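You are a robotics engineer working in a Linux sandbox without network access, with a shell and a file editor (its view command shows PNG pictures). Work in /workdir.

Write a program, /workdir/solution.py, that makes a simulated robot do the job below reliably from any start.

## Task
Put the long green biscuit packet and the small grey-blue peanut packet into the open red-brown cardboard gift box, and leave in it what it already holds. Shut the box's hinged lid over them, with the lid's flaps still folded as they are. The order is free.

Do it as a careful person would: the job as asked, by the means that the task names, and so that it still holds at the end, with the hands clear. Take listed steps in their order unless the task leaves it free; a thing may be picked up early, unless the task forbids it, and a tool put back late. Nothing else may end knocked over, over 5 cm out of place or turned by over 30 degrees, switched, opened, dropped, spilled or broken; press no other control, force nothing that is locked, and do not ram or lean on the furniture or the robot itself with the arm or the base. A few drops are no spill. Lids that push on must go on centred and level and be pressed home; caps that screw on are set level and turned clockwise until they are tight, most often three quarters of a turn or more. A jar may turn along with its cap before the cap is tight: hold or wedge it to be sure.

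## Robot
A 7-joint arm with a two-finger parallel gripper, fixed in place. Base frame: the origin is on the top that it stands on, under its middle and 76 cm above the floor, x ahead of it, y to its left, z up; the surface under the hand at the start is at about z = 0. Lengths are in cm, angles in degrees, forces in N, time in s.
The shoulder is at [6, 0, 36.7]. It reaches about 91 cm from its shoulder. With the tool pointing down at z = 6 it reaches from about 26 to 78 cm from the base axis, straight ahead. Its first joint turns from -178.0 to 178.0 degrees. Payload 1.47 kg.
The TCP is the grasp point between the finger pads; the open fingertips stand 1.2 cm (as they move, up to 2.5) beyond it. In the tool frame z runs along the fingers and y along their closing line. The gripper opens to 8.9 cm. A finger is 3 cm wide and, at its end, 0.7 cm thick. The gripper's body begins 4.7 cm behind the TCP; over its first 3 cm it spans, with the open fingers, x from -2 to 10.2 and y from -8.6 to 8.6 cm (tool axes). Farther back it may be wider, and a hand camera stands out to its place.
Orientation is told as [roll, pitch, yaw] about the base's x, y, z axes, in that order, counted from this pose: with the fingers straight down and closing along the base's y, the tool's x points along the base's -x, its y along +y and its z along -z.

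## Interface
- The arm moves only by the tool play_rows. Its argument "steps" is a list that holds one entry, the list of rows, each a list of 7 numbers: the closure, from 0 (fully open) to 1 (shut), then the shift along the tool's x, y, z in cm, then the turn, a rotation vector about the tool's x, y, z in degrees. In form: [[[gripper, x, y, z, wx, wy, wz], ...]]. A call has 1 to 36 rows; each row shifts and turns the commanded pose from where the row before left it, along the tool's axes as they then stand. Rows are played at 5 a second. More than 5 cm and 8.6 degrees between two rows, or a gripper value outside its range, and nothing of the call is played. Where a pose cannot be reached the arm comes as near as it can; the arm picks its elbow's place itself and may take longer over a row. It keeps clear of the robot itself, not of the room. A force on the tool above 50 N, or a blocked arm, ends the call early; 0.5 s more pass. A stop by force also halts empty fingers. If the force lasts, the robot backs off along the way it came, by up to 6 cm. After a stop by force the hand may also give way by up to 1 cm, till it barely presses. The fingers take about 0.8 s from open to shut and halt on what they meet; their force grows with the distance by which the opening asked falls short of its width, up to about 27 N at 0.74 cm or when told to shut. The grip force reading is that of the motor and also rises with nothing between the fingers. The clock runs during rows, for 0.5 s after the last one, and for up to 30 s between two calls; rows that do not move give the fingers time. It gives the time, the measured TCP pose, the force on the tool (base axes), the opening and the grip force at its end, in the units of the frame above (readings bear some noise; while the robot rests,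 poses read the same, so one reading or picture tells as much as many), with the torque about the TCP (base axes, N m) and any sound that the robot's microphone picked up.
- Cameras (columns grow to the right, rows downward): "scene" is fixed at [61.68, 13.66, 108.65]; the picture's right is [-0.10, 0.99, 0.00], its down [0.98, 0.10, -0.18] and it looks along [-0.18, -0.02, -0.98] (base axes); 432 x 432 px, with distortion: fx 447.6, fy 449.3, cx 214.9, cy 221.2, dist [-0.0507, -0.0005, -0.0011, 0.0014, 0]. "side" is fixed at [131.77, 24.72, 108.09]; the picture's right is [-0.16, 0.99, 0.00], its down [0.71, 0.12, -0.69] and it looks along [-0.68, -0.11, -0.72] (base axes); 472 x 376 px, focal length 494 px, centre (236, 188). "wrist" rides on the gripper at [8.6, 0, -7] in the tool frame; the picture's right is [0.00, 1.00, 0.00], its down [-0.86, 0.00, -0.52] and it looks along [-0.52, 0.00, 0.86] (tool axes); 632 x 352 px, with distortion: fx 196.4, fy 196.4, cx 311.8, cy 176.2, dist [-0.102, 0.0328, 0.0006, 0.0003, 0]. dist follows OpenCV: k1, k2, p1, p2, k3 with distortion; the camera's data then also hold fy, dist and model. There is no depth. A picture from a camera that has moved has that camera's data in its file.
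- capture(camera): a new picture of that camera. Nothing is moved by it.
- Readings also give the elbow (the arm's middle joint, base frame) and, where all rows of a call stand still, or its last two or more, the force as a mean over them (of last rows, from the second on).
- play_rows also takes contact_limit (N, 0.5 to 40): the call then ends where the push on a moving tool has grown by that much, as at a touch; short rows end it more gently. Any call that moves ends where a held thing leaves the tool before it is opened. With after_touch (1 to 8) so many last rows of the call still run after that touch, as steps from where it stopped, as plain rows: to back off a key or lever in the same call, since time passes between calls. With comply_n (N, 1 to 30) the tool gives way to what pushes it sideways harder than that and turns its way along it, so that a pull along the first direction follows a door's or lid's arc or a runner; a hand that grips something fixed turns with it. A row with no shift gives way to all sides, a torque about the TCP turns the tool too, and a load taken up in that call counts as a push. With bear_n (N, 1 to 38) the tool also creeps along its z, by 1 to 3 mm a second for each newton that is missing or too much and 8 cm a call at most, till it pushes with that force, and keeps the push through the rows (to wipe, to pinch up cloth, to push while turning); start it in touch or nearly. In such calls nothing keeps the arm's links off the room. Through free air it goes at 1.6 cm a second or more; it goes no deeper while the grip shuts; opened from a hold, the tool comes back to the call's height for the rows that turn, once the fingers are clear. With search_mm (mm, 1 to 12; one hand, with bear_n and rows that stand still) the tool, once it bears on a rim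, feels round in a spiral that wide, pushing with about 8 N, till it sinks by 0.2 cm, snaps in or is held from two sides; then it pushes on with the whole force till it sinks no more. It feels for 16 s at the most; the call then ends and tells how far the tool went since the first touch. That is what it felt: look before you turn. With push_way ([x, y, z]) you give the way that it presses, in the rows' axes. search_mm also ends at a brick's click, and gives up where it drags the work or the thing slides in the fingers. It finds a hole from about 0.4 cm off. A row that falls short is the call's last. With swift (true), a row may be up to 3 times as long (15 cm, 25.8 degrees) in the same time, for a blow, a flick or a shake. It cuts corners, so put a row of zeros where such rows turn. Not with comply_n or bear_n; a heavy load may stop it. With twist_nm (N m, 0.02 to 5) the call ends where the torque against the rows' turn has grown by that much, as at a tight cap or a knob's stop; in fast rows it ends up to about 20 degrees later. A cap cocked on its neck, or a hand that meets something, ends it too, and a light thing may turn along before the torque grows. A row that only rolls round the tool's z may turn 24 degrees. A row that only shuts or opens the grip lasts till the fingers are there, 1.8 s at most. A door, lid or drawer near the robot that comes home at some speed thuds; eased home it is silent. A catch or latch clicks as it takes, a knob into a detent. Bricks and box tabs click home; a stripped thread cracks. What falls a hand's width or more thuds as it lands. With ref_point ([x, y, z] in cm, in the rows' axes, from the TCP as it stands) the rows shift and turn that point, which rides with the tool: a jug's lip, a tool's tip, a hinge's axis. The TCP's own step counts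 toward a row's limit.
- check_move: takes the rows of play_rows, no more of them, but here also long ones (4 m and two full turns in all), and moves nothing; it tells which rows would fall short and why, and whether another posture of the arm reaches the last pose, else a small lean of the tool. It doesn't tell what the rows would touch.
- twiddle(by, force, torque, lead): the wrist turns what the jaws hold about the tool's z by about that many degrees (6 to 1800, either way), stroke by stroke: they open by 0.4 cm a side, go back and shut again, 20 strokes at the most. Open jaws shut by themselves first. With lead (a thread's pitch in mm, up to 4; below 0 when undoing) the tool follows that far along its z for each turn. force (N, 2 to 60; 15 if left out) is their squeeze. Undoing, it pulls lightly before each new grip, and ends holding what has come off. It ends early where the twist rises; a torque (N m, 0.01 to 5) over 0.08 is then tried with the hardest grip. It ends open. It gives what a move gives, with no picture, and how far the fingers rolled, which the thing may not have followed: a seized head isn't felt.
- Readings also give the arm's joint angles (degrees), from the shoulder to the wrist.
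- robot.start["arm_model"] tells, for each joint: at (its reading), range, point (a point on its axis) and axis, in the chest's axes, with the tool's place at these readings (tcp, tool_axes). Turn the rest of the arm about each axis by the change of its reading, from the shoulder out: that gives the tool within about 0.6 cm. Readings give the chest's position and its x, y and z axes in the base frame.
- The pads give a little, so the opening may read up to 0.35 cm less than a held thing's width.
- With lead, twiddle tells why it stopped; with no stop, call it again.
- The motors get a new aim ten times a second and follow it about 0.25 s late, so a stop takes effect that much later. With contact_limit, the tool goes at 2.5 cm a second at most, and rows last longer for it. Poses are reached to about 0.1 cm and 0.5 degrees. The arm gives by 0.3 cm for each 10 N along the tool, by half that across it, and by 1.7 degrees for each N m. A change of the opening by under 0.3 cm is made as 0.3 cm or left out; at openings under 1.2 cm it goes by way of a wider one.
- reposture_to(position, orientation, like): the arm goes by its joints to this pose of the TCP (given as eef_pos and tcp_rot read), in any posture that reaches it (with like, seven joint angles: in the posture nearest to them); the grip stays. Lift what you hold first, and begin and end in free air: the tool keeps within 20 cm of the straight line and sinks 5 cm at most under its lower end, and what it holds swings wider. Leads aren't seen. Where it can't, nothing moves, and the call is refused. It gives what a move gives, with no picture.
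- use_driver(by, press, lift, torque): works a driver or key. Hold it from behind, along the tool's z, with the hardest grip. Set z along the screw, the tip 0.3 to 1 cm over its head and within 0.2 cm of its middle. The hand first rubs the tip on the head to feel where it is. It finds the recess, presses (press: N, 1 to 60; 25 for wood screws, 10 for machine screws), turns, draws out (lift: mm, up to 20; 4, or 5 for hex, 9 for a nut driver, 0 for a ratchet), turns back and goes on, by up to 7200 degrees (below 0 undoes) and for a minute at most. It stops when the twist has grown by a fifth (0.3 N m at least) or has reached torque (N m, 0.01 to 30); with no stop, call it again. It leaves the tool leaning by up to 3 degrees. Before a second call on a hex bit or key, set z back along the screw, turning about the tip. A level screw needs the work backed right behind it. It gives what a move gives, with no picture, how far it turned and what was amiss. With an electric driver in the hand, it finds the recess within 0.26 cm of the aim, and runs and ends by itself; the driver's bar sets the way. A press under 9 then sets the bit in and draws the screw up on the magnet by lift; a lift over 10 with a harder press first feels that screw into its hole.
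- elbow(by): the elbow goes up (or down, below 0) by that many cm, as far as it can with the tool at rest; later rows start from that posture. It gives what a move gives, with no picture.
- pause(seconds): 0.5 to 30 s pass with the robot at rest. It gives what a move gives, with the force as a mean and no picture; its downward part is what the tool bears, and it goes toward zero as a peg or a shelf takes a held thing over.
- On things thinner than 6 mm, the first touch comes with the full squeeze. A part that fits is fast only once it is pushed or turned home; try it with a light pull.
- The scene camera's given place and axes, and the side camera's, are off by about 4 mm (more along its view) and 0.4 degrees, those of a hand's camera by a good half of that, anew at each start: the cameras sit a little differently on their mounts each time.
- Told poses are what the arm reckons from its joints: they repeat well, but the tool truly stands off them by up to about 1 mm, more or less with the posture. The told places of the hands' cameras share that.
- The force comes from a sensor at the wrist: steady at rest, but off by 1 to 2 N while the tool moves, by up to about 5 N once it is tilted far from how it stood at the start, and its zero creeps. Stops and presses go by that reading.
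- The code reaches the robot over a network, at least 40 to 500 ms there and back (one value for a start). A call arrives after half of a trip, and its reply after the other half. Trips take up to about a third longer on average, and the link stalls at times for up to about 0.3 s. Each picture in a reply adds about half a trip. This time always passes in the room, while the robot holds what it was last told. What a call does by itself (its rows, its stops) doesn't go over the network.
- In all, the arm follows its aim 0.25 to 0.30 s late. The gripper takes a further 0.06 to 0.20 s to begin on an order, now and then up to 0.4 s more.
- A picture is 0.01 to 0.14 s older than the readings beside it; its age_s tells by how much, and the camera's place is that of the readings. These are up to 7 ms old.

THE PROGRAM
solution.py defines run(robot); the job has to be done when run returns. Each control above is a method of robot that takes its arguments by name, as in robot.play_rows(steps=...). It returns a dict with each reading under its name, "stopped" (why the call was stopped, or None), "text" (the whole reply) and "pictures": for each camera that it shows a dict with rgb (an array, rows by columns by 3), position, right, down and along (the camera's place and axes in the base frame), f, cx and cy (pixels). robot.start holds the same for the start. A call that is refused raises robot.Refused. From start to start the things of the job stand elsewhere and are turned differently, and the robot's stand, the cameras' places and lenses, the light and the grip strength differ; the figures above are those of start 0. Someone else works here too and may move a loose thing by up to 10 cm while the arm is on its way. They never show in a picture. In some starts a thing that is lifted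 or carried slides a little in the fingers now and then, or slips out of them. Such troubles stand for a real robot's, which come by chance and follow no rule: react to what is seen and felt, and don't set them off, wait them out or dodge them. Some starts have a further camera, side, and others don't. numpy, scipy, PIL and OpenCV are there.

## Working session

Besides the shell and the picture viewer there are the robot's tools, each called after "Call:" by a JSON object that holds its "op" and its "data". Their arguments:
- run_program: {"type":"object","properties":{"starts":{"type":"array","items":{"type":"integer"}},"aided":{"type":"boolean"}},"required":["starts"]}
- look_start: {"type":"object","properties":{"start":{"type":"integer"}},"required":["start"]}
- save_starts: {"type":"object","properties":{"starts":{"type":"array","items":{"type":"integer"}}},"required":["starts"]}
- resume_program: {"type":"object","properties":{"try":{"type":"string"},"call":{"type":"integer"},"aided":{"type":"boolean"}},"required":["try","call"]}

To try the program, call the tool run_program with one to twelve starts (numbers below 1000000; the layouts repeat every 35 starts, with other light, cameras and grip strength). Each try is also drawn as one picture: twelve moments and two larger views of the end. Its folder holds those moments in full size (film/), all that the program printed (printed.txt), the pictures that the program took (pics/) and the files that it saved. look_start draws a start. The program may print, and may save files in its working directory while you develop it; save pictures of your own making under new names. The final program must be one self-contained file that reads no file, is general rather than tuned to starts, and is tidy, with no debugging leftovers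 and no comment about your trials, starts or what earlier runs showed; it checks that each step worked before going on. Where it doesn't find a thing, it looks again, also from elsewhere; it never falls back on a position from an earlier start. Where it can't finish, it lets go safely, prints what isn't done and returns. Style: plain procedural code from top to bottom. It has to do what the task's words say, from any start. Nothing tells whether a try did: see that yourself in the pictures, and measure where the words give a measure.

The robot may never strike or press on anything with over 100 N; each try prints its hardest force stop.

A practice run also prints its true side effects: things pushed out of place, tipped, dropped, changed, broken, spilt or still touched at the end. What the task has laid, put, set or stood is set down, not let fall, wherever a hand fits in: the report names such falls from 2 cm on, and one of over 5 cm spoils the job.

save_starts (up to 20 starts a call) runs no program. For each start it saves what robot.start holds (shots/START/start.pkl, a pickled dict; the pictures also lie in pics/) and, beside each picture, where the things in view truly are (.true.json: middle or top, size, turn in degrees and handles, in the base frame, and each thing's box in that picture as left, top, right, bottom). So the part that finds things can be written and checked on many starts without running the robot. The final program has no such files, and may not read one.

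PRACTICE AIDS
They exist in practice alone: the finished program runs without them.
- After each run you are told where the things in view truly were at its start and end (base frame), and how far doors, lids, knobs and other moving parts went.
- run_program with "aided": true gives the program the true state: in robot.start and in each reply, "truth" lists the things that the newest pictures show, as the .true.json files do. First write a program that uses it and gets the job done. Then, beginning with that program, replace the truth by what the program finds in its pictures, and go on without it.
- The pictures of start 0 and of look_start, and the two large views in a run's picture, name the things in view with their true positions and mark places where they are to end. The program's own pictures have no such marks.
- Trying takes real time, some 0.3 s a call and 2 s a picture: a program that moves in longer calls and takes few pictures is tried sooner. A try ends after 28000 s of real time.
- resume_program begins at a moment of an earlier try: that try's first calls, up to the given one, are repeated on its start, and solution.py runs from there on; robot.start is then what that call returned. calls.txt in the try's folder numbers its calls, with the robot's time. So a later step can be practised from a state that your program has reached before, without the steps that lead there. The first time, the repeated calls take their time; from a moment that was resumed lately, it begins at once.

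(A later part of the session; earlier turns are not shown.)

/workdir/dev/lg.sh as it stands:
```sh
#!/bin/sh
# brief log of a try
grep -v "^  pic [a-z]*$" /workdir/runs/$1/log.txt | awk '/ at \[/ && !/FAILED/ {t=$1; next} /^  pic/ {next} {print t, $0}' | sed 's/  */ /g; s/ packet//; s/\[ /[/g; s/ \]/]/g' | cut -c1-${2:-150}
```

```bash
cd /workdir; ls runs | tail -12; dev/lg.sh 009_start20 170
```

```text
003_start0
004_start0
005_start0
006_start0
007_start0
008_start0
009_start0
009_start1
009_start20
009_start3
 find_boxes (100.00) -> (([9.3 -40.1 162. 100.] 0.62) ([9.3 -40.1 162. 100.] 0.62) ([9.1 -40.1 162. 100.] 0.62) ([-34.5 -19.5 122. 100.] 0.00)) [3.3]
21.4 mount_error ([9.3 -40.1 162. 100.]) -> [0.26 0.19 0.11 0.26 0.18 -0.17] [0.3]
21.4 fit_box 4 ([9.38 -40.55 162.35 100.] 0.89) before 253/357 after 319
21.4 fit_lid ([9.38 -40.55 162.35 100.] <33>) -> [9.38 -40.55 162.35 100.] [0.9]
21.4 inspect_box ([9.3 -40.1 162. 100.]) -> ({} {} {} {}) [4.5]
21.4 find_packets (biscuit) -> (([47.8 -43.2 200. 1.3] 0.72) ([-0.8 -20.4 40. 1.3] 0.38) ([-6.8 -26.4 40. 1.3] 0.38) ([53.8 -70.2 220. 1.3] 0.35)) [5.2]
36.4 fit_packet (biscuit [47.8 -43.2 200. 1.3] 14.00) -> ([48.75 -42.65 190. 1.3] 0.80) [0.5]
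36.4 right_colour (biscuit [48.75 -42.65 190. 1.3]) -> True [0.0]
36.4 plan_transfer (biscuit [48.75 -42.65 190. 1.3]) -> ([180.93 -3.49 1.73 0.08 3.37 -0.06 2.81 -89.53 -1.6 -1.1] 0.87) [2.8]
44.1 fit_box 1 ([9.75 -40.25 159.35 100.] 0.47) before 55/73 after 57
44.1 box_moved () -> False [0.1]
46.4 fit_packet (biscuit [48.75 -42.65 190. 1.3] 3.00) -> ([48.7 -42.7 188. 1.3] 0.83) [0.4]
54.2 held [-0.06 -0.04 0.08] swing 0.2 q 0.98
56.8 plan_place (biscuit <15>) -> ([1.76 -1.71 2.93 -180. -2.31 0.39] 1.01) [0.9]
56.8 in_reach () -> True [0.0]
61.9 held [0.14 0.02 -0.02] swing 0.3 q 0.71
61.9 fit_box 1 ([9.23 -40.48 161.25 100.] 0.48) before 56/63 after 58
61.9 box_moved () -> False [0.1]
73.6 lay_in_box (biscuit) -> True [1.5]
75.6 fit_packet (biscuit [9.38 -40.55 162.35 100.] 6.00 -0.10) -> ([8.18 -38.3 72. 1.3] 0.38) [1.0]
75.6_in_box (biscuit packet) -> None [1.4]
75.6 find_packets (biscuit) -> (([10.6 -18.6 100. 1.3] 0.31) ([-0.2 -21.6 200. 1.3] 0.28) ([8.8 -37.8 80. 1.3] 0.27) ([51.4 -70.8 80. 1.3] 0.25)) [2.0]
83.4 find_packets (biscuit) -> (([8.8 -37.2 80. 1.3] 0.36) ([10.6 -17.4 80. 1.3] 0.32) ([-0.8 -20.4 40. 1.3] 0.28) ([-6.8 -26.4 40. 1.3] 0.27)) [1.7]
90.5 fit_packet (biscuit [8.8 -37.2 80. 1.3] 14.00) -> ([8.55 -38.4 72. 1.3] 0.44) [0.5]
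95.6 find_packets (biscuit) -> (([8.8 -37.2 80. 1.3] 0.35) ([10.6 -17.4 80. 1.3] 0.32) ([-0.8 -20.4 40. 1.3] 0.28) ([-6.8 -25.8 40. 1.3] 0.27)) [1.7]
103.4 fit_packet (biscuit [8.8 -37.2 80. 1.3] 14.00) -> ([8.55 -38.4 72. 1.3] 0.45) [0.5]
107.3 find_packets (biscuit) -> (([8.8 -37.2 80. 1.3] 0.37) ([10.6 -17.4 80. 1.3] 0.32) ([-0.8 -20.4 40. 1.3] 0.28) ([-6.8 -26.4 40. 1.3] 0.27)) [1.8]
114.2 fit_packet (biscuit [8.8 -37.2 80. 1.3] 14.00) -> ([8.55 -38.4 72. 1.3] 0.44) [0.5]
114.2 find_packets (peanut) -> (([10.6 -17.4 260. 1.3] 0.87) ([52. -71.4 300. 1.3] 0.61) ([-24.2 -11.4 120. 1.3] 0.52) ([48.4 -42.6 20. 1.3] 0.48)) [3.8]
123.4 fit_packet (peanut [10.6 -17.4 260. 1.3] 14.00) -> ([11. -17.65 266. 1.3] 0.88) [0.4]
123.4 right_colour (peanut [11. -17.65 266. 1.3]) -> True [0.0]
123.4 plan_transfer (peanut [11. -17.65 266. 1.3]) -> ([162.05 45. 12.99 0.23 2.94 0.08 2.64 75.66 42.74 -1.9] 7.52) [5.9]
135.1 fit_box 1 ([9.16 -40.25 163.85 100.] 0.34) before 39/54 after 40
135.1 box_moved () -> False [0.2]
137.5 fit_packet (peanut [11. -17.65 266. 1.3] 3.00) -> ([10.95 -17.7 264. 1.3] 0.87) [0.4]
149.5 held [-2.37 -0.2 1.42] swing 0.8 q 0.68
152.0 plan_place (peanut <15>) -> ([2.16 -1. 1.85 0. 42.88 -2.54] 1.11) [0.6]
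152.0 in_reach () -> True [0.0]
155.3 held [-1.04 -0.62 0.23] swing 1.3 q 0.15
157.0 held [0.79 0.8 -0.8] swing 0.6 q 0.51
158.8 lay_in_box (peanut) -> False [1.1]
160.5 fit_packet (peanut [9.38 -40.55 162.35 100.] 6.00 -0.10) -> ([9.28 -38.4 286. 1.3] 0.37) [0.8]
160.5_in_box (peanut packet) -> None [1.2]
160.5 find_packets (peanut) -> (([11.8 -18. 260. 1.3] 0.84) ([31.6 -31.2 0. 1.3] 0.42) ([22.6 -88.2 0. 1.3] 0.39) ([19. -35.4 80. 1.3] 0.39)) [1.3]
169.4 fit_packet (peanut [11.8 -18. 260. 1.3] 14.00) -> ([12.2 -17.7 264. 1.3] 0.88) [0.4]
169.4 right_colour (peanut [12.2 -17.7 264. 1.3]) -> True [0.0]
169.4 plan_transfer (peanut [12.2 -17.7 264. 1.3]) -> ([162. 44.97 12.98 0.45 1.81 -0.02 2.77 33.01 34.27 3.16] 6.14) [4.7]
179.6 fit_box 1 ([9.23 -40.4 163.45 100.] 0.49) before 59/82 after 59
179.6 box_moved () -> False [0.1]
181.9 fit_packet (peanut [12.2 -17.7 264. 1.3] 3.00) -> ([12.15 -17.65 264. 1.3] 0.87) [0.3]
189.7 held [-2.5 -0.18 0.42] swing 1.5 q 0.61
192.2 plan_place (peanut <15>) -> ([2.24 -0.72 2.3 0. 45. -3.24] 1.28) [0.6]
192.2 in_reach () -> True [0.0]
195.4 held [-1.29 -0.55 -0.42] swing 1.2 q 0.13
197.1 held [0.8 0.8 -0.73] swing 0.4 q 0.64
198.8 lay_in_box (peanut) -> False [1.0]
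200.4 fit_packet (peanut [9.38 -40.55 162.35 100.] 6.00 -0.10) -> ([9.28 -38.4 286. 1.3] 0.37) [0.8]
200.4_in_box (peanut packet) -> None [1.1]
200.4 find_packets (peanut) -> (([14.2 -19.2 260. 1.3] 0.84) ([31.6 -31.2 0. 1.3] 0.42) ([19.6 -36. 60. 1.3] 0.39) ([22.6 -88.2 0. 1.3] 0.39)) [1.4]
209.4 fit_packet (peanut [14.2 -19.2 260. 1.3] 14.00) -> ([14.6 -18.65 266. 1.3] 0.87) [0.6]
209.4 right_colour (peanut [14.6 -18.65 266. 1.3]) -> True [0.0]
209.4 plan_transfer (peanut [14.6 -18.65 266. 1.3]) -> ([-8.16 -24.33 -2.23 0.11 1.28 -0.69 3.03 -172.88 -18.68 2.85] 2.68) [4.1]
216.5 fit_box 1 ([9.16 -40.62 163.85 100.] 0.82) before 98/117 after 99
216.5 box_moved () -> False [0.1]
218.9 fit_packet (peanut [14.6 -18.65 266. 1.3] 3.00) -> ([14.7 -18.7 266. 1.3] 0.76) [0.3]
227.4 held [0.81 0.11 -0.22] swing -1.0 q 0.28
229.3 held [-0.35 0.72 0.35] swing 0.2 q 0.67
238.6 find_packets (peanut) -> (([15.4 -18. 260. 1.3] 0.88) ([51.4 -70.8 280. 1.3] 0.42) ([20.8 -67.8 240. 1.3] 0.40) ([-0.8 -21.6 20. 1.3] 0.38)) [1.4]
244.4 fit_packet (peanut [15.4 -18. 260. 1.3] 14.00) -> ([16.2 -18.4 264. 1.3] 0.88) [0.5]
244.4 right_colour (peanut [16.2 -18.4 264. 1.3]) -> True [0.0]
244.4 plan_transfer (peanut [16.2 -18.4 264. 1.3]) -> ([-10.91 -23.69 -1.85 0.19 1.9 -1.3 2.73 -179.78 -16.1 0.55] 2.01) [3.7]
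251.2 fit_box 1 ([9.08 -40.63 164.2 100.] 0.79) before 94/118 after 95
251.2 box_moved () -> False [0.1]
253.5 fit_packet (peanut [16.2 -18.4 264. 1.3] 3.00) -> ([16.3 -18.3 262. 1.3] 0.79) [0.4]
261.4 held [0.87 0.3 0.28] swing -3.7 q 0.28
263.1 held [0.21 -0.03 -0.24] swing -0.2 q 0.60
272.6 find_packets (peanut) -> (([15.4 -18. 260. 1.3] 0.85) ([51.4 -70.8 280. 1.3] 0.42) ([21.4 -67.8 220. 1.3] 0.40) ([-0.8 -21.6 20. 1.3] 0.39)) [1.4]
278.2 fit_packet (peanut [15.4 -18. 260. 1.3] 14.00) -> ([15.95 -18.65 264. 1.3] 0.87) [0.4]
278.2 right_colour (peanut [15.95 -18.65 264. 1.3]) -> True [0.0]
278.2 plan_transfer (peanut [15.95 -18.65 264. 1.3]) -> ([172.19 25.38 7.94 0.3 1.93 -1.32 2.84 -1.33 20.26 -1.41] 2.36) [2.5]
285.9 fit_box 1 ([9.3 -40.48 161.6 100.] 0.74) before 88/110 after 89
285.9 box_moved () -> False [0.1]
288.2 fit_packet (peanut [15.95 -18.65 264. 1.3] 3.00) -> ([16.05 -18.45 264. 1.3] 0.86) [0.3]
296.0 held [-1.89 -0.27 1.6] swing 2.4 q 0.67
298.5 plan_place (peanut <15>) -> ([2.54 -1.11 1.69 -2.13 35.33 0.24] 1.01) [1.4]
298.5 in_reach () -> True [0.0]
302.5 held [0.82 -0.8 0.2] swing -2.0 q 0.15
304.2 held [0.7 0.8 -0.76] swing 1.0 q 0.48
305.9 lay_in_box (peanut) -> False [1.8]
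307.3 fit_packet (peanut [9.38 -40.55 162.35 100.] 6.00 -0.10) -> ([9.28 -38.3 286. 1.3] 0.36) [0.8]
307.3_in_box (peanut packet) -> None [1.1]
```

```bash
cd /workdir; cat dev/lib.py; cat dev/t4.py; cat dev/truth.py; nproc; free -g
```

```text
import sys,os
_d=os.path.dirname(os.path.abspath(__file__))
for _f in sorted(os.listdir(_d)):
    if _f[0]=='p' and _f[1].isdigit(): exec(compile(open(_d+'/'+_f).read(),_f,'exec'))
from truth import *
def start_views(d,cams=('scene','side','wrist')):
    arm=arm_chain(d); c,r=hand_balls(d['finger_gap']); R=turn('xyz',d['tcp_rot'])@TOOL_DOWN
    c=c@R.T+d['eef_pos']; l,lr=link_balls(arm,np.array([d['joint angles']]))
    return [make_view(d['pictures'][k],np.vstack([c,l[0]]),np.r_[r+.15,lr],k=='wrist') for k in cams]
import cam as _cam
_M=np.array([[0,1,0],[-.8561,0,-.5168],[-.5168,0,.8561]])
def wview(path,gap=8.88):
    c=_cam.load(path); A=np.array([c['right'],c['down'],c['along']]); R=A.T@_M; p=c['position']-R@[8.6,0,-7]
    b,r=hand_balls(gap); v=make_view(c,b@R.T+p,r+.15,True); v['rgb']=c['rgb']; v['p']=p; v['R']=R; return v
def draw_box(v,box):
    im=np.clip(np.exp(v['colour'][...,:1]+np.stack([v['colour'][...,2],0*v['colour'][...,2],v['colour'][...,1]],-1))*(.5+.5*v['valid'][...,None]),0,255).astype('u1')
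    im=cv2.resize(im,None,fx=2,fy=2,interpolation=cv2.INTER_CUBIC)
    for P in box_panels(box[3]):
        cv2.polylines(im,[np.int32((pixels_of(v,from_frame(box,P))*2+.5)*16)],True,(0,255,255),1,cv2.LINE_AA,4)
    return im
np.set_printoptions(precision=2,suppress=True,linewidth=200)
from lib import *
import time
def truth_room(T):
    pts=[]
    for k,t in T.items():
        if 'size' in t and 'packet' not in k and k not in('gift box','wafer bar') and 'shredded' not in k and t.get('foot_top_z',[0,0])[1]>3:
            w,l,_=t['size']; z=t['foot_top_z'][1]
            pts.append(from_frame([*t['centre'][:2],t['yaw']],block_points([-w/2,-l/2,z],[w/2,l/2,z+.1],1.)))
    return np.vstack(pts+[np.zeros((0,3))])
card=box_field(100.)
for s in map(int,sys.argv[1:]):
    box,P,T=truth(s); job=dict(arm=arm_chain(start(s)),box=box,card=card,room=room_field(truth_room(T)),packed={})
    for n in ('biscuit','peanut'):
        name=n+' packet'; pk=np.array([*P[n][:2],P[n][3],1.3]); t=time.time()
        v,c=plan_transfer(job,name,pk); g=v[None,:4]; held=held_points(name,pk,g,*grasp_poses(name,pk,g)[:2])
        gs=grasp_strain(job,name,pk,g)[0]; pts=to_frame(box,placed(held,*place_poses(job,held,v[None,4:])))[0]
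        ax=pts[9]-pts[5]; nrm=unit(np.cross(ax,pts[12]-pts[2]))
        print(s,n[:4],f'{c:5.1f} g{gs:4.1f}',v[:4].round(1),v[4:].round(1),'tilt',round(np.degrees(np.arccos(abs(nrm[2])))),f'{time.time()-t:.1f}s')
        job['packed'][name]=np.array([*pts[7,:2],np.degrees(np.arctan2(ax[1],ax[0]))-90,1.3])
    t=time.time(); v,c=plan_lid(job); print(s,'lid ',f'{c:5.1f}',v.round(1),f'{time.time()-t:.1f}s',flush=True)
import json,pickle,numpy as np
def truth(s):
    T={}
    for c in ['scene','wrist','side']:
        for t in json.load(open(f'/workdir/shots/{s}/pics/000_{c}.true.json'))['things']: T[t['name']]=t
    b=T['gift box']; a=np.radians(b['yaw'])
    if 'box lid' in T:
        ax=T['box lid']['axis']
    box=np.array([b['centre'][0]-.4*np.cos(a),b['centre'][1]-.4*np.sin(a),b['yaw'],100.])
    P={k:np.array([*T[k+' packet']['centre'],T[k+' packet']['yaw']]) for k in ('biscuit','peanut')}
    return box,P,T
def start(s): return pickle.load(open(f'/workdir/shots/{s}/start.pkl','rb'))
2
               total        used        free      shared  buff/cache   available
Mem:               3           0           3           0           0           3
Swap:              0           0           0
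```

```bash
cd /workdir; cat runs/009_start20/log.txt | sed -n 1,400p | cut -c1-260 | grep -n "" | sed -n 40,175p | grep -v "pic [a-z]*$" | head -120; ls runs/009_start20 runs/009_start20/pics | head -30
```

```text
40:held [-0.06 -0.04  0.08] swing 0.2 q 0.98
41:    56.8 at [48.63, -42.42, 28.0] [1.7, -3.4, -79.1] gap 3.6 F [-0.1, -0.1, -0.1] J [-45, 25, 1, 93, -1, 59, -145] 
42:plan_place (biscuit packet <15>) -> ([   1.76   -1.71    2.93 -180.     -2.31    0.39] 1.01) [0.9]
43:in_reach () -> True [0.0]
44:    61.9 at [8.43, -38.4, 27.98] [0.1, -2.4, 162.3] gap 3.6 F [0.1, -0.2, -0.2] J [-62, -13, -22, 138, -9, 56, -61] 
45:  pic wrist bisc [8.5, -38.3, 26.0] None tNone None gift [9.1, -40.5, 3.2] 162.0 t0 [0.0, 6.3] pean [11.1, -17.7, 1.0] -96.0 t0 [0.0, 2.0]
46:held [ 0.14  0.02 -0.02] swing 0.3 q 0.71
48:fit_box 1 ([  9.23 -40.48 161.25 100.  ] 0.48) before 56/63 after 58
49:box_moved () -> False [0.1]
50:    64.7 at [8.38, -38.36, 11.32] [0.2, -2.3, 162.4] gap 3.6 F [0.1, -0.3, -0.3] J [-62, 12, -23, 146, 5, 24, -71] 
51:    68.4 at [8.39, -38.49, 4.84] [0.2, -2.3, 162.4] gap 3.6 F [0.0, -0.1, -0.2] J [-68, 24, -14, 144, 16, 13, -79] 
52:    69.9 at [8.39, -38.49, 4.84] [0.3, -2.3, 162.4] gap 6.19 F [0.1, -0.1, 0.1] J [-68, 24, -14, 144, 16, 13, -79] 
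53:    71.8 at [8.37, -38.45, 9.82] [0.3, -2.3, 162.4] gap 6.19 F [0.0, -0.1, -0.1] J [-63, 15, -21, 146, 8, 21, -73] 
54:    73.6 at [8.35, -38.38, 27.96] [0.3, -2.3, 162.4] gap 6.19 F [0.1, -0.1, -0.2] J [-59, -14, -25, 138, -10, 56, -60] 
55:lay_in_box (biscuit packet) -> True [1.5]
56:    75.6 at [4.61, -39.02, 27.98] [-0.3, 10.9, 162.6] gap 6.19 F [0.0, -0.3, 0.3] J [-105, -13, 7, 139, 16, 53, -90] 
57:  pic wrist bisc [8.3, -38.4, 1.8] None tNone None gift [9.1, -40.5, 3.2] 162.0 t0 [0.0, 6.3] pean [11.1, -17.7, 1.0] -96.0 t0 [0.0, 2.0]
58:fit_packet (biscuit packet [  9.38 -40.55 162.35 100.  ] 6.00 -0.10) -> ([  8.18 -38.3   72.     1.3 ] 0.38) [1.0]
59:packet_in_box (biscuit packet) -> None [1.4]
63:find_packets (biscuit packet) -> (([ 10.6 -18.6 100.    1.3] 0.31) ([ -0.2 -21.6 200.    1.3] 0.28) ([  8.8 -37.8  80.    1.3] 0.27) ([ 51.4 -70.8  80.    1.3] 0.25)) [2.0]
64:    83.4 at [46.21, 0.03, 28.06] [0.0, 11.3, -180.0] gap 6.19 F [0.1, -0.4, 0.2] J [-1, -17, 1, 146, 0, 40, 0] 
68:find_packets (biscuit packet) -> (([  8.8 -37.2  80.    1.3] 0.36) ([ 10.6 -17.4  80.    1.3] 0.32) ([ -0.8 -20.4  40.    1.3] 0.28) ([ -6.8 -26.4  40.    1.3] 0.27)) [1.7]
69:    88.9 at [8.48, -32.83, 27.99] [0.0, 9.9, 94.3] gap 6.19 F [0.1, 0.2, 0.2] J [-84, -32, -2, 157, -2, 45, 1] 
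71:    90.5 at [3.52, -33.24, 27.98] [0.0, 9.9, 94.3] gap 6.19 F [0.0, 0.1, 0.3] J [-87, -32, -8, 157, -4, 45, -6] 
73:fit_packet (biscuit packet [  8.8 -37.2  80.    1.3] 14.00) -> ([  8.55 -38.4   72.     1.3 ] 0.44) [0.5]
74:    95.6 at [31.82, 30.9, 28.0] [0.2, 11.0, -130.2] gap 6.19 F [0.2, -0.5, 0.0] J [50, -17, 0, 146, 0, 40, 1] 
78:find_packets (biscuit packet) -> (([  8.8 -37.2  80.    1.3] 0.35) ([ 10.6 -17.4  80.    1.3] 0.32) ([ -0.8 -20.4  40.    1.3] 0.28) ([ -6.8 -25.8  40.    1.3] 0.27)) [1.7]
79:    101.8 at [8.48, -32.9, 27.96] [-0.1, 10.0, 94.2] gap 6.19 F [-0.1, 0.0, 0.3] J [-84, -32, -2, 157, -1, 45, 1] 
81:    103.4 at [3.54, -33.3, 27.97] [0.0, 10.0, 94.3] gap 6.19 F [-0.2, 0.1, 0.2] J [-87, -32, -8, 157, -4, 45, -6] 
83:fit_packet (biscuit packet [  8.8 -37.2  80.    1.3] 14.00) -> ([  8.55 -38.4   72.     1.3 ] 0.45) [0.5]
84:    107.3 at [31.82, -30.86, 27.99] [0.2, 11.2, 129.8] gap 6.19 F [-0.4, -0.3, 0.2] J [-51, -17, 1, 146, 0, 40, 0] 
88:find_packets (biscuit packet) -> (([  8.8 -37.2  80.    1.3] 0.37) ([ 10.6 -17.4  80.    1.3] 0.32) ([ -0.8 -20.4  40.    1.3] 0.28) ([ -6.8 -26.4  40.    1.3] 0.27)) [1.8]
89:    111.8 at [8.41, -32.93, 27.95] [-0.1, 10.2, 94.4] gap 6.19 F [-0.1, 0.3, 0.3] J [-84, -32, -2, 158, -2, 45, 1] 
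91:    114.2 at [3.53, -33.27, 28.01] [0.0, 9.8, 94.3] gap 6.19 F [-0.2, 0.2, 0.2] J [-87, -32, -8, 156, -4, 45, -6] 
93:fit_packet (biscuit packet [  8.8 -37.2  80.    1.3] 14.00) -> ([  8.55 -38.4   72.     1.3 ] 0.44) [0.5]
97:find_packets (peanut packet) -> (([ 10.6 -17.4 260.    1.3] 0.87) ([ 52.  -71.4 300.    1.3] 0.61) ([-24.2 -11.4 120.    1.3] 0.52) ([ 48.4 -42.6  20.    1.3] 0.48)) [3.8]
98:    121.8 at [8.72, -22.78, 27.98] [-7.3, -2.2, 120.1] gap 6.19 F [0.1, -0.7, -0.3] J [-90, -44, 2, 160, 7, 69, -32] 
100:    123.4 at [4.39, -25.16, 27.97] [-7.5, -2.1, 120.0] gap 6.19 F [0.3, -0.5, -0.3] J [-93, -37, -4, 156, 2, 67, -37] 
102:fit_packet (peanut packet [ 10.6 -17.4 260.    1.3] 14.00) -> ([ 11.   -17.65 266.     1.3 ] 0.88) [0.4]
103:right_colour (peanut packet [ 11.   -17.65 266.     1.3 ]) -> True [0.0]
104:plan_transfer (peanut packet [ 11.   -17.65 266.     1.3 ]) -> ([162.05  45.    12.99   0.23   2.94   0.08   2.64  75.66  42.74  -1.9 ] 7.52) [5.9]
105:    135.1 at [15.19, -21.13, 28.0] [13.4, 45.0, -21.8] gap 6.19 F [0.4, -1.0, -1.8] J [-58, -4, 3, 134, -10, 96, 156] 
107:fit_box 1 ([  9.16 -40.25 163.85 100.  ] 0.34) before 39/54 after 40
108:box_moved () -> False [0.2]
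109:    137.5 at [12.8, -19.15, 9.64] [12.9, 45.2, -22.2] gap 8.32 F [0.4, -1.0, -1.9] J [-53, 19, -4, 144, -13, 62, 161] 
111:fit_packet (peanut packet [ 11.   -17.65 266.     1.3 ] 3.00) -> ([ 10.95 -17.7  264.     1.3 ] 0.87) [0.4]
112:    141.8 at [11.99, -18.49, 3.27] [12.9, 45.1, -22.2] gap 8.32 F [0.3, -0.8, -1.6] J [-52, 31, -6, 143, -13, 51, 162] 
113:    147.7 at [12.04, -18.45, 3.28] [12.9, 45.1, -22.1] gap 4.15 F [0.4, -0.9, -1.5] J [-52, 31, -6, 143, -13, 51, 162] 
114:  pic wrist bisc [8.3, -38.4, 1.8] None tNone None gift [9.1, -40.5, 3.2] 162.0 t0 [0.0, 6.3] pean [11.1, -17.3, 1.0] None tNone None
115:    149.5 at [12.48, -18.89, 7.21] [12.9, 45.1, -22.1] gap 4.12 F [0.4, -0.7, -2.1] J [-53, 23, -5, 144, -13, 58, 161] 
116:  pic wrist bisc [8.3, -38.4, 1.8] None tNone None gift [9.1, -40.5, 3.2] 162.0 t0 [0.0, 6.3] pean [12.2, -17.7, 0.8] None tNone None
117:held [-2.37 -0.2   1.42] swing 0.8 q 0.68
118:    152.0 at [15.17, -21.16, 28.09] [12.8, 45.1, -22.2] gap 4.12 F [0.3, -1.0, -1.8] J [-49, -4, -6, 134, -11, 96, 156] 
119:plan_place (peanut packet <15>) -> ([ 2.16 -1.    1.85  0.   42.88 -2.54] 1.11) [0.6]
120:in_reach () -> True [0.0]
121:    155.3 at [8.12, -38.53, 28.14] [-2.6, 42.8, -17.7] gap 4.12 F [0.3, -0.2, -1.6] J [-54, 6, -13, 122, -32, 82, 142] 
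123:held [-1.04 -0.62  0.23] swing 1.3 q 0.15
124:    157.0 at [8.13, -38.57, 28.05] [-11.7, 42.9, -17.7] gap 4.12 F [0.0, 0.3, -1.5] J [-53, 1, -12, 130, -40, 76, 147] 
126:held [ 0.79  0.8  -0.8 ] swing 0.6 q 0.51
127:    158.8 at [8.17, -38.53, 28.07] [-2.2, 42.8, -17.2] gap 4.12 F [0.4, -0.1, -1.6] J [-54, 6, -14, 122, -32, 82, 142] 
128:lay_in_box (peanut packet) -> False [1.1]
129:    160.5 at [14.16, -42.08, 27.96] [0.1, 11.3, -17.9] gap 4.12 F [0.3, 0.0, -0.6] J [-58, 0, -16, 124, -10, 62, 129] 
131:fit_packet (peanut packet [  9.38 -40.55 162.35 100.  ] 6.00 -0.10) -> ([  9.28 -38.4  286.     1.3 ] 0.37) [0.8]
132:packet_in_box (peanut packet) -> None [1.2]
136:find_packets (peanut packet) -> (([ 11.8 -18.  260.    1.3] 0.84) ([ 31.6 -31.2   0.    1.3] 0.42) ([ 22.6 -88.2   0.    1.3] 0.39) ([ 19.  -35.4  80.    1.3] 0.39)) [1.3]
138:    169.4 at [8.14, -23.61, 27.98] [-0.7, -3.7, 109.2] gap 4.12 F [0.1, -0.1, -0.1] J [-88, -44, 3, 160, 2, 67, -16] 
140:fit_packet (peanut packet [ 11.8 -18.  260.    1.3] 14.00) -> ([ 12.2 -17.7 264.    1.3] 0.88) [0.4]
141:right_colour (peanut packet [ 12.2 -17.7 264.    1.3]) -> True [0.0]
142:plan_transfer (peanut packet [ 12.2 -17.7 264.    1.3]) -> ([162.    44.97  12.98   0.45   1.81  -0.02   2.77  33.01  34.27   3.16] 6.14) [4.7]
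143:    179.6 at [19.16, -24.01, 28.0] [12.7, 44.9, -24.4] gap 4.12 F [0.6, -1.0, -1.8] J [-55, 5, 2, 124, -8, 98, 159] 
145:fit_box 1 ([  9.23 -40.4  163.45 100.  ] 0.49) before 59/82 after 59
146:box_moved () -> False [0.1]
147:    181.9 at [14.63, -19.91, 9.62] [12.9, 44.9, -24.3] gap 8.28 F [0.6, -1.0, -1.7] J [-52, 21, -5, 141, -10, 64, 161] 
149:fit_packet (peanut packet [ 12.2 -17.7 264.    1.3] 3.00) -> ([ 12.15 -17.65 264.     1.3 ] 0.87) [0.3]
150:    186.2 at [13.11, -18.47, 3.22] [12.8, 44.8, -24.3] gap 8.28 F [0.5, -1.1, -1.7] J [-51, 32, -6, 142, -10, 52, 162] 
151:    187.9 at [13.12, -18.48, 3.22] [12.9, 44.8, -24.3] gap 4.12 F [0.4, -1.2, -1.3] J [-51, 32, -6, 142, -10, 52, 162] 
152:  pic wrist bisc [8.3, -38.4, 1.8] None tNone None gift [9.1, -40.5, 3.2] 162.0 t0 [0.0, 6.3] pean [12.3, -17.3, 1.0] None tNone None
153:    189.7 at [14.08, -19.34, 7.18] [12.8, 44.7, -24.3] gap 4.08 F [0.3, -1.1, -2.0] J [-52, 25, -4, 142, -10, 59, 162] 
154:  pic wrist bisc [8.3, -38.4, 1.8] None tNone None gift [9.1, -40.5, 3.2] 162.0 t0 [0.0, 6.3] pean [14.7, -18.5, 0.9] None tNone None
155:held [-2.5  -0.18  0.42] swing 1.5 q 0.61
156:    192.2 at [19.16, -23.87, 28.03] [12.7, 44.7, -24.3] gap 4.08 F [0.4, -1.0, -1.9] J [-48, 4, -6, 124, -8, 97, 158] 
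157:plan_place (peanut packet <15>) -> ([ 2.24 -0.72  2.3   0.   45.   -3.24] 1.28) [0.6]
158:in_reach () -> True [0.0]
159:    195.4 at [7.3, -38.6, 28.04] [-3.4, 45.0, -17.8] gap 4.08 F [0.2, -0.1, -1.6] J [-54, 7, -14, 123, -34, 82, 143] 
160:  pic wrist bisc [8.3, -38.4, 1.8] None tNone None gift [9.1, -40.5, 3.2] 162.0 t0 [0.0, 6.3] pean [14.7, -18.5, 0.8] None tNone None
161:held [-1.29 -0.55 -0.42] swing 1.2 q 0.13
162:    197.1 at [7.42, -38.62, 27.97] [-12.2, 45.1, -17.8] gap 4.08 F [-0.1, 0.1, -1.5] J [-52, 2, -13, 130, -42, 77, 148] 
164:held [ 0.8   0.8  -0.73] swing 0.4 q 0.64
165:    198.8 at [7.38, -38.61, 27.98] [-3.1, 44.9, -17.7] gap 4.08 F [0.1, -0.2, -1.5] J [-54, 7, -14, 123, -34, 82, 143] 
166:lay_in_box (peanut packet) -> False [1.0]
167:    200.4 at [14.12, -42.16, 28.03] [-0.1, 11.3, -18.0] gap 4.08 F [0.2, -0.3, -0.3] J [-58, 0, -17, 124, -11, 62, 129] 
169:fit_packet (peanut packet [  9.38 -40.55 162.35 100.  ] 6.00 -0.10) -> ([  9.28 -38.4  286.     1.3 ] 0.37) [0.8]
170:packet_in_box (peanut packet) -> None [1.1]
174:find_packets (peanut packet) -> (([ 14.2 -19.2 260.    1.3] 0.84) ([ 31.6 -31.2   0.    1.3] 0.42) ([ 19.6 -36.   60.    1.3] 0.39) ([ 22.6 -88.2   0.    1.3] 0.39)) [1.4]
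runs/009_start20:
calls.txt
film
film.png
log.txt
pics
printed.txt
solution.py
things.npy

runs/009_start20/pics:
000_scene.json
000_scene.png
000_side.json
000_side.png
000_wrist.json
000_wrist.png
001_scene.json
001_scene.png
002_wrist.json
002_wrist.png
003_side.json
003_side.png
006_wrist.json
006_wrist.png
008_wrist.json
008_wrist.png
011_wrist.json
011_wrist.png
013_wrist.json
```

```bash
cd /workdir; cat dev/pics.py; cat dev/mont.py; head -40 runs/009_start20/calls.txt | cut -c1-150; ls runs/009_start20/pics/*.png | xargs -n1 basename | tr '\n' ' '; sed -n 176,400p runs/009_start20/log.txt | grep -v "pic [a-z]*$" | cut -c1-230 | sed -n 8,60p
```

```text
import sys,glob,re
# pics.py run t0 t1 : wrist pictures taken between these times
run=sys.argv[1]; T={int(l.split()[0]):float(l.split()[1]) for l in open(f'/workdir/runs/{run}/calls.txt') if l.split()[0].isdigit()}
r=list(map(float,sys.argv[2:]))
for f in sorted(glob.glob(f'/workdir/runs/{run}/pics/*_wrist.png')):
    n=int(f.split('/')[-1][:3]); t=T.get(n-1,0)
    if any(a<=t<=b for a,b in zip(r[::2],r[1::2])): print(f+'@170,20,460,320',end=' ')
import sys,cv2,numpy as np
# mont.py out cols scale files...
out,cols,sc=sys.argv[1],int(sys.argv[2]),float(sys.argv[3])
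ims=[]
for f in sys.argv[4:]:
    crop=None
    if '@' in f: f,c=f.split('@'); crop=list(map(int,c.split(',')))
    i=cv2.imread(f)
    if crop: i=i[crop[1]:crop[3],crop[0]:crop[2]]
    i=cv2.resize(i,None,fx=sc,fy=sc,interpolation=cv2.INTER_CUBIC if sc>1 else cv2.INTER_AREA)
    p=f.split('/')
    cv2.putText(i,(p[-3][-12:]+' ' if len(p)>2 else '')+p[-1][:-4],(3,14),0,.45,(0,255,255),1); ims.append(i)
H=max(i.shape[0] for i in ims);W=max(i.shape[1] for i in ims)
ims=[cv2.copyMakeBorder(i,0,H-i.shape[0],0,W-i.shape[1],0) for i in ims]
while len(ims)%cols: ims.append(ims[0]*0)
cv2.imwrite(out,np.vstack([np.hstack(ims[k:k+cols]) for k in range(0,len(ims),cols)]))
1 0.1 s capture
2 0.4 s capture
3 0.8 s capture
4 10.4 s reposture_to
5 10.6 s capture
6 12.1 s play_rows
7 12.2 s capture
8 19.8 s reposture_to
9 20.0 s capture
10 21.4 s play_rows
11 21.6 s capture
12 24.5 s capture
13 24.9 s capture
14 25.2 s capture
15 34.8 s reposture_to
16 35.0 s capture
17 36.4 s play_rows
18 36.6 s capture
19 44.1 s reposture_to
20 44.2 s capture
21 46.4 s play_rows
22 46.5 s capture
23 50.8 s play_rows
24 52.4 s play_rows
25 52.6 s capture
26 54.2 s play_rows
27 54.4 s capture
28 56.8 s play_rows
29 57.8 s check_move
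30 61.9 s play_rows
31 62.0 s capture
32 62.5 s capture
33 64.7 s play_rows
34 68.4 s play_rows
35 69.9 s play_rows
36 71.8 s play_rows
37 73.6 s play_rows
38 75.6 s reposture_to
39 75.7 s capture
40 77.1 s capture
000_scene.png 000_side.png 000_wrist.png 001_scene.png 002_wrist.png 003_side.png 006_wrist.png 008_wrist.png 011_wrist.png 013_wrist.png 014_scene.png 015_wrist.png 016_side.png 019_wrist.png 021_wrist.png 024_wrist.png 026_wrist.png 030_wrist.png 032_wrist.png 038_wrist.png 039_wrist.png 048_wrist.png 049_scene.png 050_wrist.png 051_side.png 054_scene.png 055_wrist.png 056_side.png 059_wrist.png 061_wrist.png 064_scene.png 065_wrist.png 066_side.png 069_wrist.png 071_wrist.png 074_scene.png 075_wrist.png 076_side.png 078_wrist.png 081_wrist.png 082_scene.png 083_wrist.png 084_side.png 087_wrist.png 089_wrist.png 092_wrist.png 094_wrist.png 098_wrist.png 100_wrist.png 104_wrist.png 107_wrist.png 110_wrist.png 111_scene.png 112_wrist.png 113_side.png 115_wrist.png 117_wrist.png 120_wrist.png 122_wrist.png 125_wrist.png 128_wrist.png 132_wrist.png 134_wrist.png 138_wrist.png 139_scene.png 140_wrist.png 141_side.png 143_wrist.png 145_wrist.png 148_wrist.png 150_wrist.png 153_wrist.png 155_wrist.png 158_wrist.png 164_scene.png 165_wrist.png 166_side.png 168_wrist.png 170_wrist.png 172_wrist.png 175_wrist.png 178_wrist.png 180_wrist.png 182_wrist.png 189_scene.png 190_wrist.png 191_side.png 193_wrist.png 195_wrist.png 197_wrist.png 200_wrist.png 203_wrist.png 205_wrist.png 209_wrist.png 212_wrist.png 215_wrist.png     218.9 at [15.52, -18.95, 9.5] [-2.4, -24.2, 167.8] gap 8.32 F [0.3, -0.2, -0.9] J [-49, 1, -4, 163, -23, 38, -20] 
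fit_packet (peanut packet [ 14.6  -18.65 266.     1.3 ] 3.00) -> ([ 14.7 -18.7 266.    1.3] 0.76) [0.3]
    223.2 at [15.31, -18.81, 3.06] [-2.4, -24.2, 167.9] gap 8.32 F [0.4, -0.3, -0.8] J [-48, 19, -8, 160, -31, 24, -12] 
    225.1 at [15.32, -18.81, 3.08] [-2.4, -24.1, 167.9] gap 3.89 F [0.6, -0.2, -0.2] J [-48, 19, -8, 160, -31, 24, -12] 
  pic wrist bisc [8.3, -38.4, 1.8] None tNone None gift [9.1, -40.5, 3.2] 162.0 t0 [0.0, 6.3] pean [14.5, -18.5, 1.0] None tNone None
    227.4 at [15.44, -18.84, 7.06] [-2.6, -24.3, 168.0] gap 4.15 F [0.2, -0.2, -1.0] J [-49, 8, -5, 162, -26, 33, -18] 
  pic wrist bisc [8.3, -38.4, 1.8] None tNone None gift [9.1, -40.5, 3.2] 162.0 t0 [0.0, 6.3] pean [16.3, -18.8, 0.8] None tNone None
held [ 0.81  0.11 -0.22] swing -1.0 q 0.28
    229.3 at [15.49, -18.84, 7.03] [-11.5, -24.3, 168.1] gap 4.15 F [0.4, -0.6, -1.0] J [-53, 11, -4, 158, -13, 37, -31] 
held [-0.35  0.72  0.35] swing 0.2 q 0.67
    230.9 at [15.49, -18.84, 7.05] [-2.4, -24.2, 167.8] gap 4.15 F [0.3, -0.2, -0.8] J [-48, 8, -6, 162, -25, 32, -17] 
    232.0 at [15.49, -18.84, 7.04] [-2.4, -24.2, 167.8] gap 4.15 F [0.5, -0.2, -0.8] J [-48, 8, -6, 162, -25, 32, -18] 
    234.7 at [15.26, -18.8, 3.21] [-2.4, -24.1, 167.8] gap 4.15 F [0.5, -0.2, 2.2] J [-50, 18, -6, 160, -32, 24, -12] 
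    236.1 at [15.2, -18.79, 3.11] [-2.4, -24.1, 167.8] gap 7.15 F [0.3, -0.2, -0.8] J [-50, 19, -7, 160, -32, 24, -11] 
    238.6 at [16.3, -19.05, 28.08] [-2.3, -24.1, 167.8] gap 7.15 F [0.4, 0.0, -0.9] J [-46, -31, -2, 152, -13, 80, -30] 
  pic scene bisc [8.3, -38.4, 1.8] None tNone None gift [9.1, -40.5, 3.2] 162.0 t0 [0.0, 6.3] pean [16.3, -18.2, 0.8] None tNone None
find_packets (peanut packet) -> (([ 15.4 -18.  260.    1.3] 0.88) ([ 51.4 -70.8 280.    1.3] 0.42) ([ 20.8 -67.8 240.    1.3] 0.40) ([ -0.8 -21.6  20.    1.3] 0.38)) [1.4]
    244.4 at [12.2, -22.98, 28.09] [-0.7, -3.3, 118.9] gap 7.15 F [0.3, -0.1, -0.1] J [-86, -44, 11, 160, 8, 68, -21] 
fit_packet (peanut packet [ 15.4 -18.  260.    1.3] 14.00) -> ([ 16.2 -18.4 264.    1.3] 0.88) [0.5]
right_colour (peanut packet [ 16.2 -18.4 264.    1.3]) -> True [0.0]
plan_transfer (peanut packet [ 16.2 -18.4 264.    1.3]) -> ([ -10.91  -23.69   -1.85    0.19    1.9    -1.3     2.73 -179.78  -16.1     0.55] 2.01) [3.7]
    251.2 at [18.66, -19.36, 28.01] [-1.8, -23.8, 163.3] gap 7.15 F [0.4, -0.2, -0.9] J [-45, -26, -1, 149, -11, 80, -25] 
fit_box 1 ([  9.08 -40.63 164.2  100.  ] 0.79) before 94/118 after 95
box_moved () -> False [0.1]
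    253.5 at [17.37, -18.79, 9.55] [-2.0, -23.7, 163.2] gap 8.36 F [0.6, -0.3, -0.7] J [-46, 2, -4, 161, -18, 39, -18] 
fit_packet (peanut packet [ 16.2 -18.4 264.    1.3] 3.00) -> ([ 16.3 -18.3 262.    1.3] 0.79) [0.4]
    258.0 at [16.79, -18.6, 3.0] [-2.0, -23.6, 163.3] gap 8.36 F [0.3, -0.2, -0.8] J [-46, 20, -7, 159, -24, 24, -12] 
    259.6 at [16.84, -18.65, 3.05] [-1.9, -23.5, 163.2] gap 4.15 F [0.9, -1.0, 0.8] J [-46, 19, -8, 159, -24, 24, -12] 
  pic wrist bisc [8.3, -38.4, 1.8] None tNone None gift [9.1, -40.5, 3.2] 162.0 t0 [0.0, 6.3] pean [16.0, -18.4, 0.9] None tNone None
    261.4 at [17.09, -18.73, 7.01] [-1.9, -23.6, 163.3] gap 4.12 F [0.5, -0.2, -0.9] J [-46, 9, -6, 161, -20, 33, -16] 
  pic wrist bisc [8.3, -38.4, 1.8] None tNone None gift [9.1, -40.5, 3.2] 162.0 t0 [0.0, 6.3] pean [16.5, -18.6, 3.7] None tNone None
held [0.87 0.3  0.28] swing -3.7 q 0.28
    263.1 at [17.13, -18.77, 7.07] [-10.9, -23.7, 163.0] gap 4.12 F [0.5, -0.8, -1.0] J [-51, 11, -4, 157, -8, 38, -29] 
  pic wrist bisc [8.3, -38.4, 1.8] None tNone None gift [9.1, -40.5, 3.2] 162.0 t0 [0.0, 6.3] pean [16.7, -18.2, 3.6] None tNone None
held [ 0.21 -0.03 -0.24] swing -0.2 q 0.60
    264.9 at [17.14, -18.68, 7.05] [-1.8, -23.5, 163.1] gap 4.12 F [0.2, -0.1, -0.8] J [-46, 8, -6, 161, -20, 33, -15] 
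    266.0 at [17.15, -18.69, 7.04] [-1.8, -23.5, 163.1] gap 4.12 F [0.2, -0.2, -0.8] J [-46, 9, -6, 161, -20, 33, -15] 
    268.6 at [16.87, -18.64, 3.06] [-1.8, -23.5, 163.1] gap 4.15 F [0.7, -0.1, 2.3] J [-45, 19, -8, 159, -24, 24, -12] 
    270.1 at [16.86, -18.67, 2.98] [-1.8, -23.4, 163.1] gap 7.25 F [0.2, -0.2, -0.9] J [-45, 20, -8, 159, -24, 24, -12] 
    272.6 at [18.63, -19.28, 28.02] [-1.8, -23.7, 163.2] gap 7.25 F [0.3, -0.2, -0.8] J [-45, -27, -2, 149, -11, 80, -25] 
  pic scene bisc [8.3, -38.4, 1.8] None tNone None gift [9.1, -40.5, 3.2] 162.0 t0 [0.0, 6.3] pean [16.0, -18.5, 0.8] None tNone None
find_packets (peanut packet) -> (([ 15.4 -18.  260.    1.3] 0.85) ([ 51.4 -70.8 280.    1.3] 0.42) ([ 21.4 -67.8 220.    1.3] 0.40) ([ -0.8 -21.6  20.    1.3] 0.39)) [1.4]
    278.2 at [12.2, -22.98, 27.98] [-0.6, -3.2, 119.0] gap 7.25 F [0.2, -0.2, -0.2] J [-86, -44, 10, 160, 7, 67, -21] 
fit_packet (peanut packet [ 15.4 -18.  260.    1.3] 14.00) -> ([ 15.95 -18.65 264.     1.3 ] 0.87) [0.4]
right_colour (peanut packet [ 15.95 -18.65 264.     1.3 ]) -> True [0.0]
plan_transfer (peanut packet [ 15.95 -18.65 264.     1.3 ]) -> ([172.19  25.38   7.94   0.3    1.93  -1.32   2.84  -1.33  20.26  -1.41] 2.36) [2.5]
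    285.9 at [19.41, -20.72, 28.0] [8.0, 25.3, -13.5] gap 7.25 F [0.2, -0.5, -0.8] J [-49, -19, 0, 143, -8, 81, 149] 
fit_box 1 ([  9.3  -40.48 161.6  100.  ] 0.74) before 88/110 after 89
box_moved () -> False [0.1]
    288.2 at [17.33, -19.51, 9.68] [8.1, 25.3, -14.0] gap 8.36 F [0.4, -0.4, -0.8] J [-50, 6, -3, 156, -13, 44, 154] 
fit_packet (peanut packet [ 15.95 -18.65 264.     1.3 ] 3.00) -> ([ 16.05 -18.45 264.     1.3 ] 0.86) [0.3]
    292.5 at [16.7, -19.09, 3.16] [8.1, 25.2, -13.9] gap 8.36 F [0.3, -0.4, -1.0] J [-49, 21, -5, 155, -16, 30, 157] 
    294.2 at [16.68, -19.06, 3.21] [8.1, 25.3, -14.0] gap 4.12 F [-0.4, -0.4, 0.8] J [-49, 21, -5, 155, -16, 30, 157] 
```

```bash
cd /workdir; P=runs/009_start20/pics; python3 dev/mont.py /tmp/m.png 4 1.3 $P/048_wrist.png@170,20,460,320 $P/061_wrist.png@170,20,460,320 $P/098_wrist.png@170,20,460,320 $P/100_wrist.png@170,20,460,320 $P/153_wrist.png@170,20,460,320 $P/155_wrist.png@170,20,460,320 $P/178_wrist.png@170,20,460,320 $P/180_wrist.png@170,20,460,320
```

```text
(no output)
```

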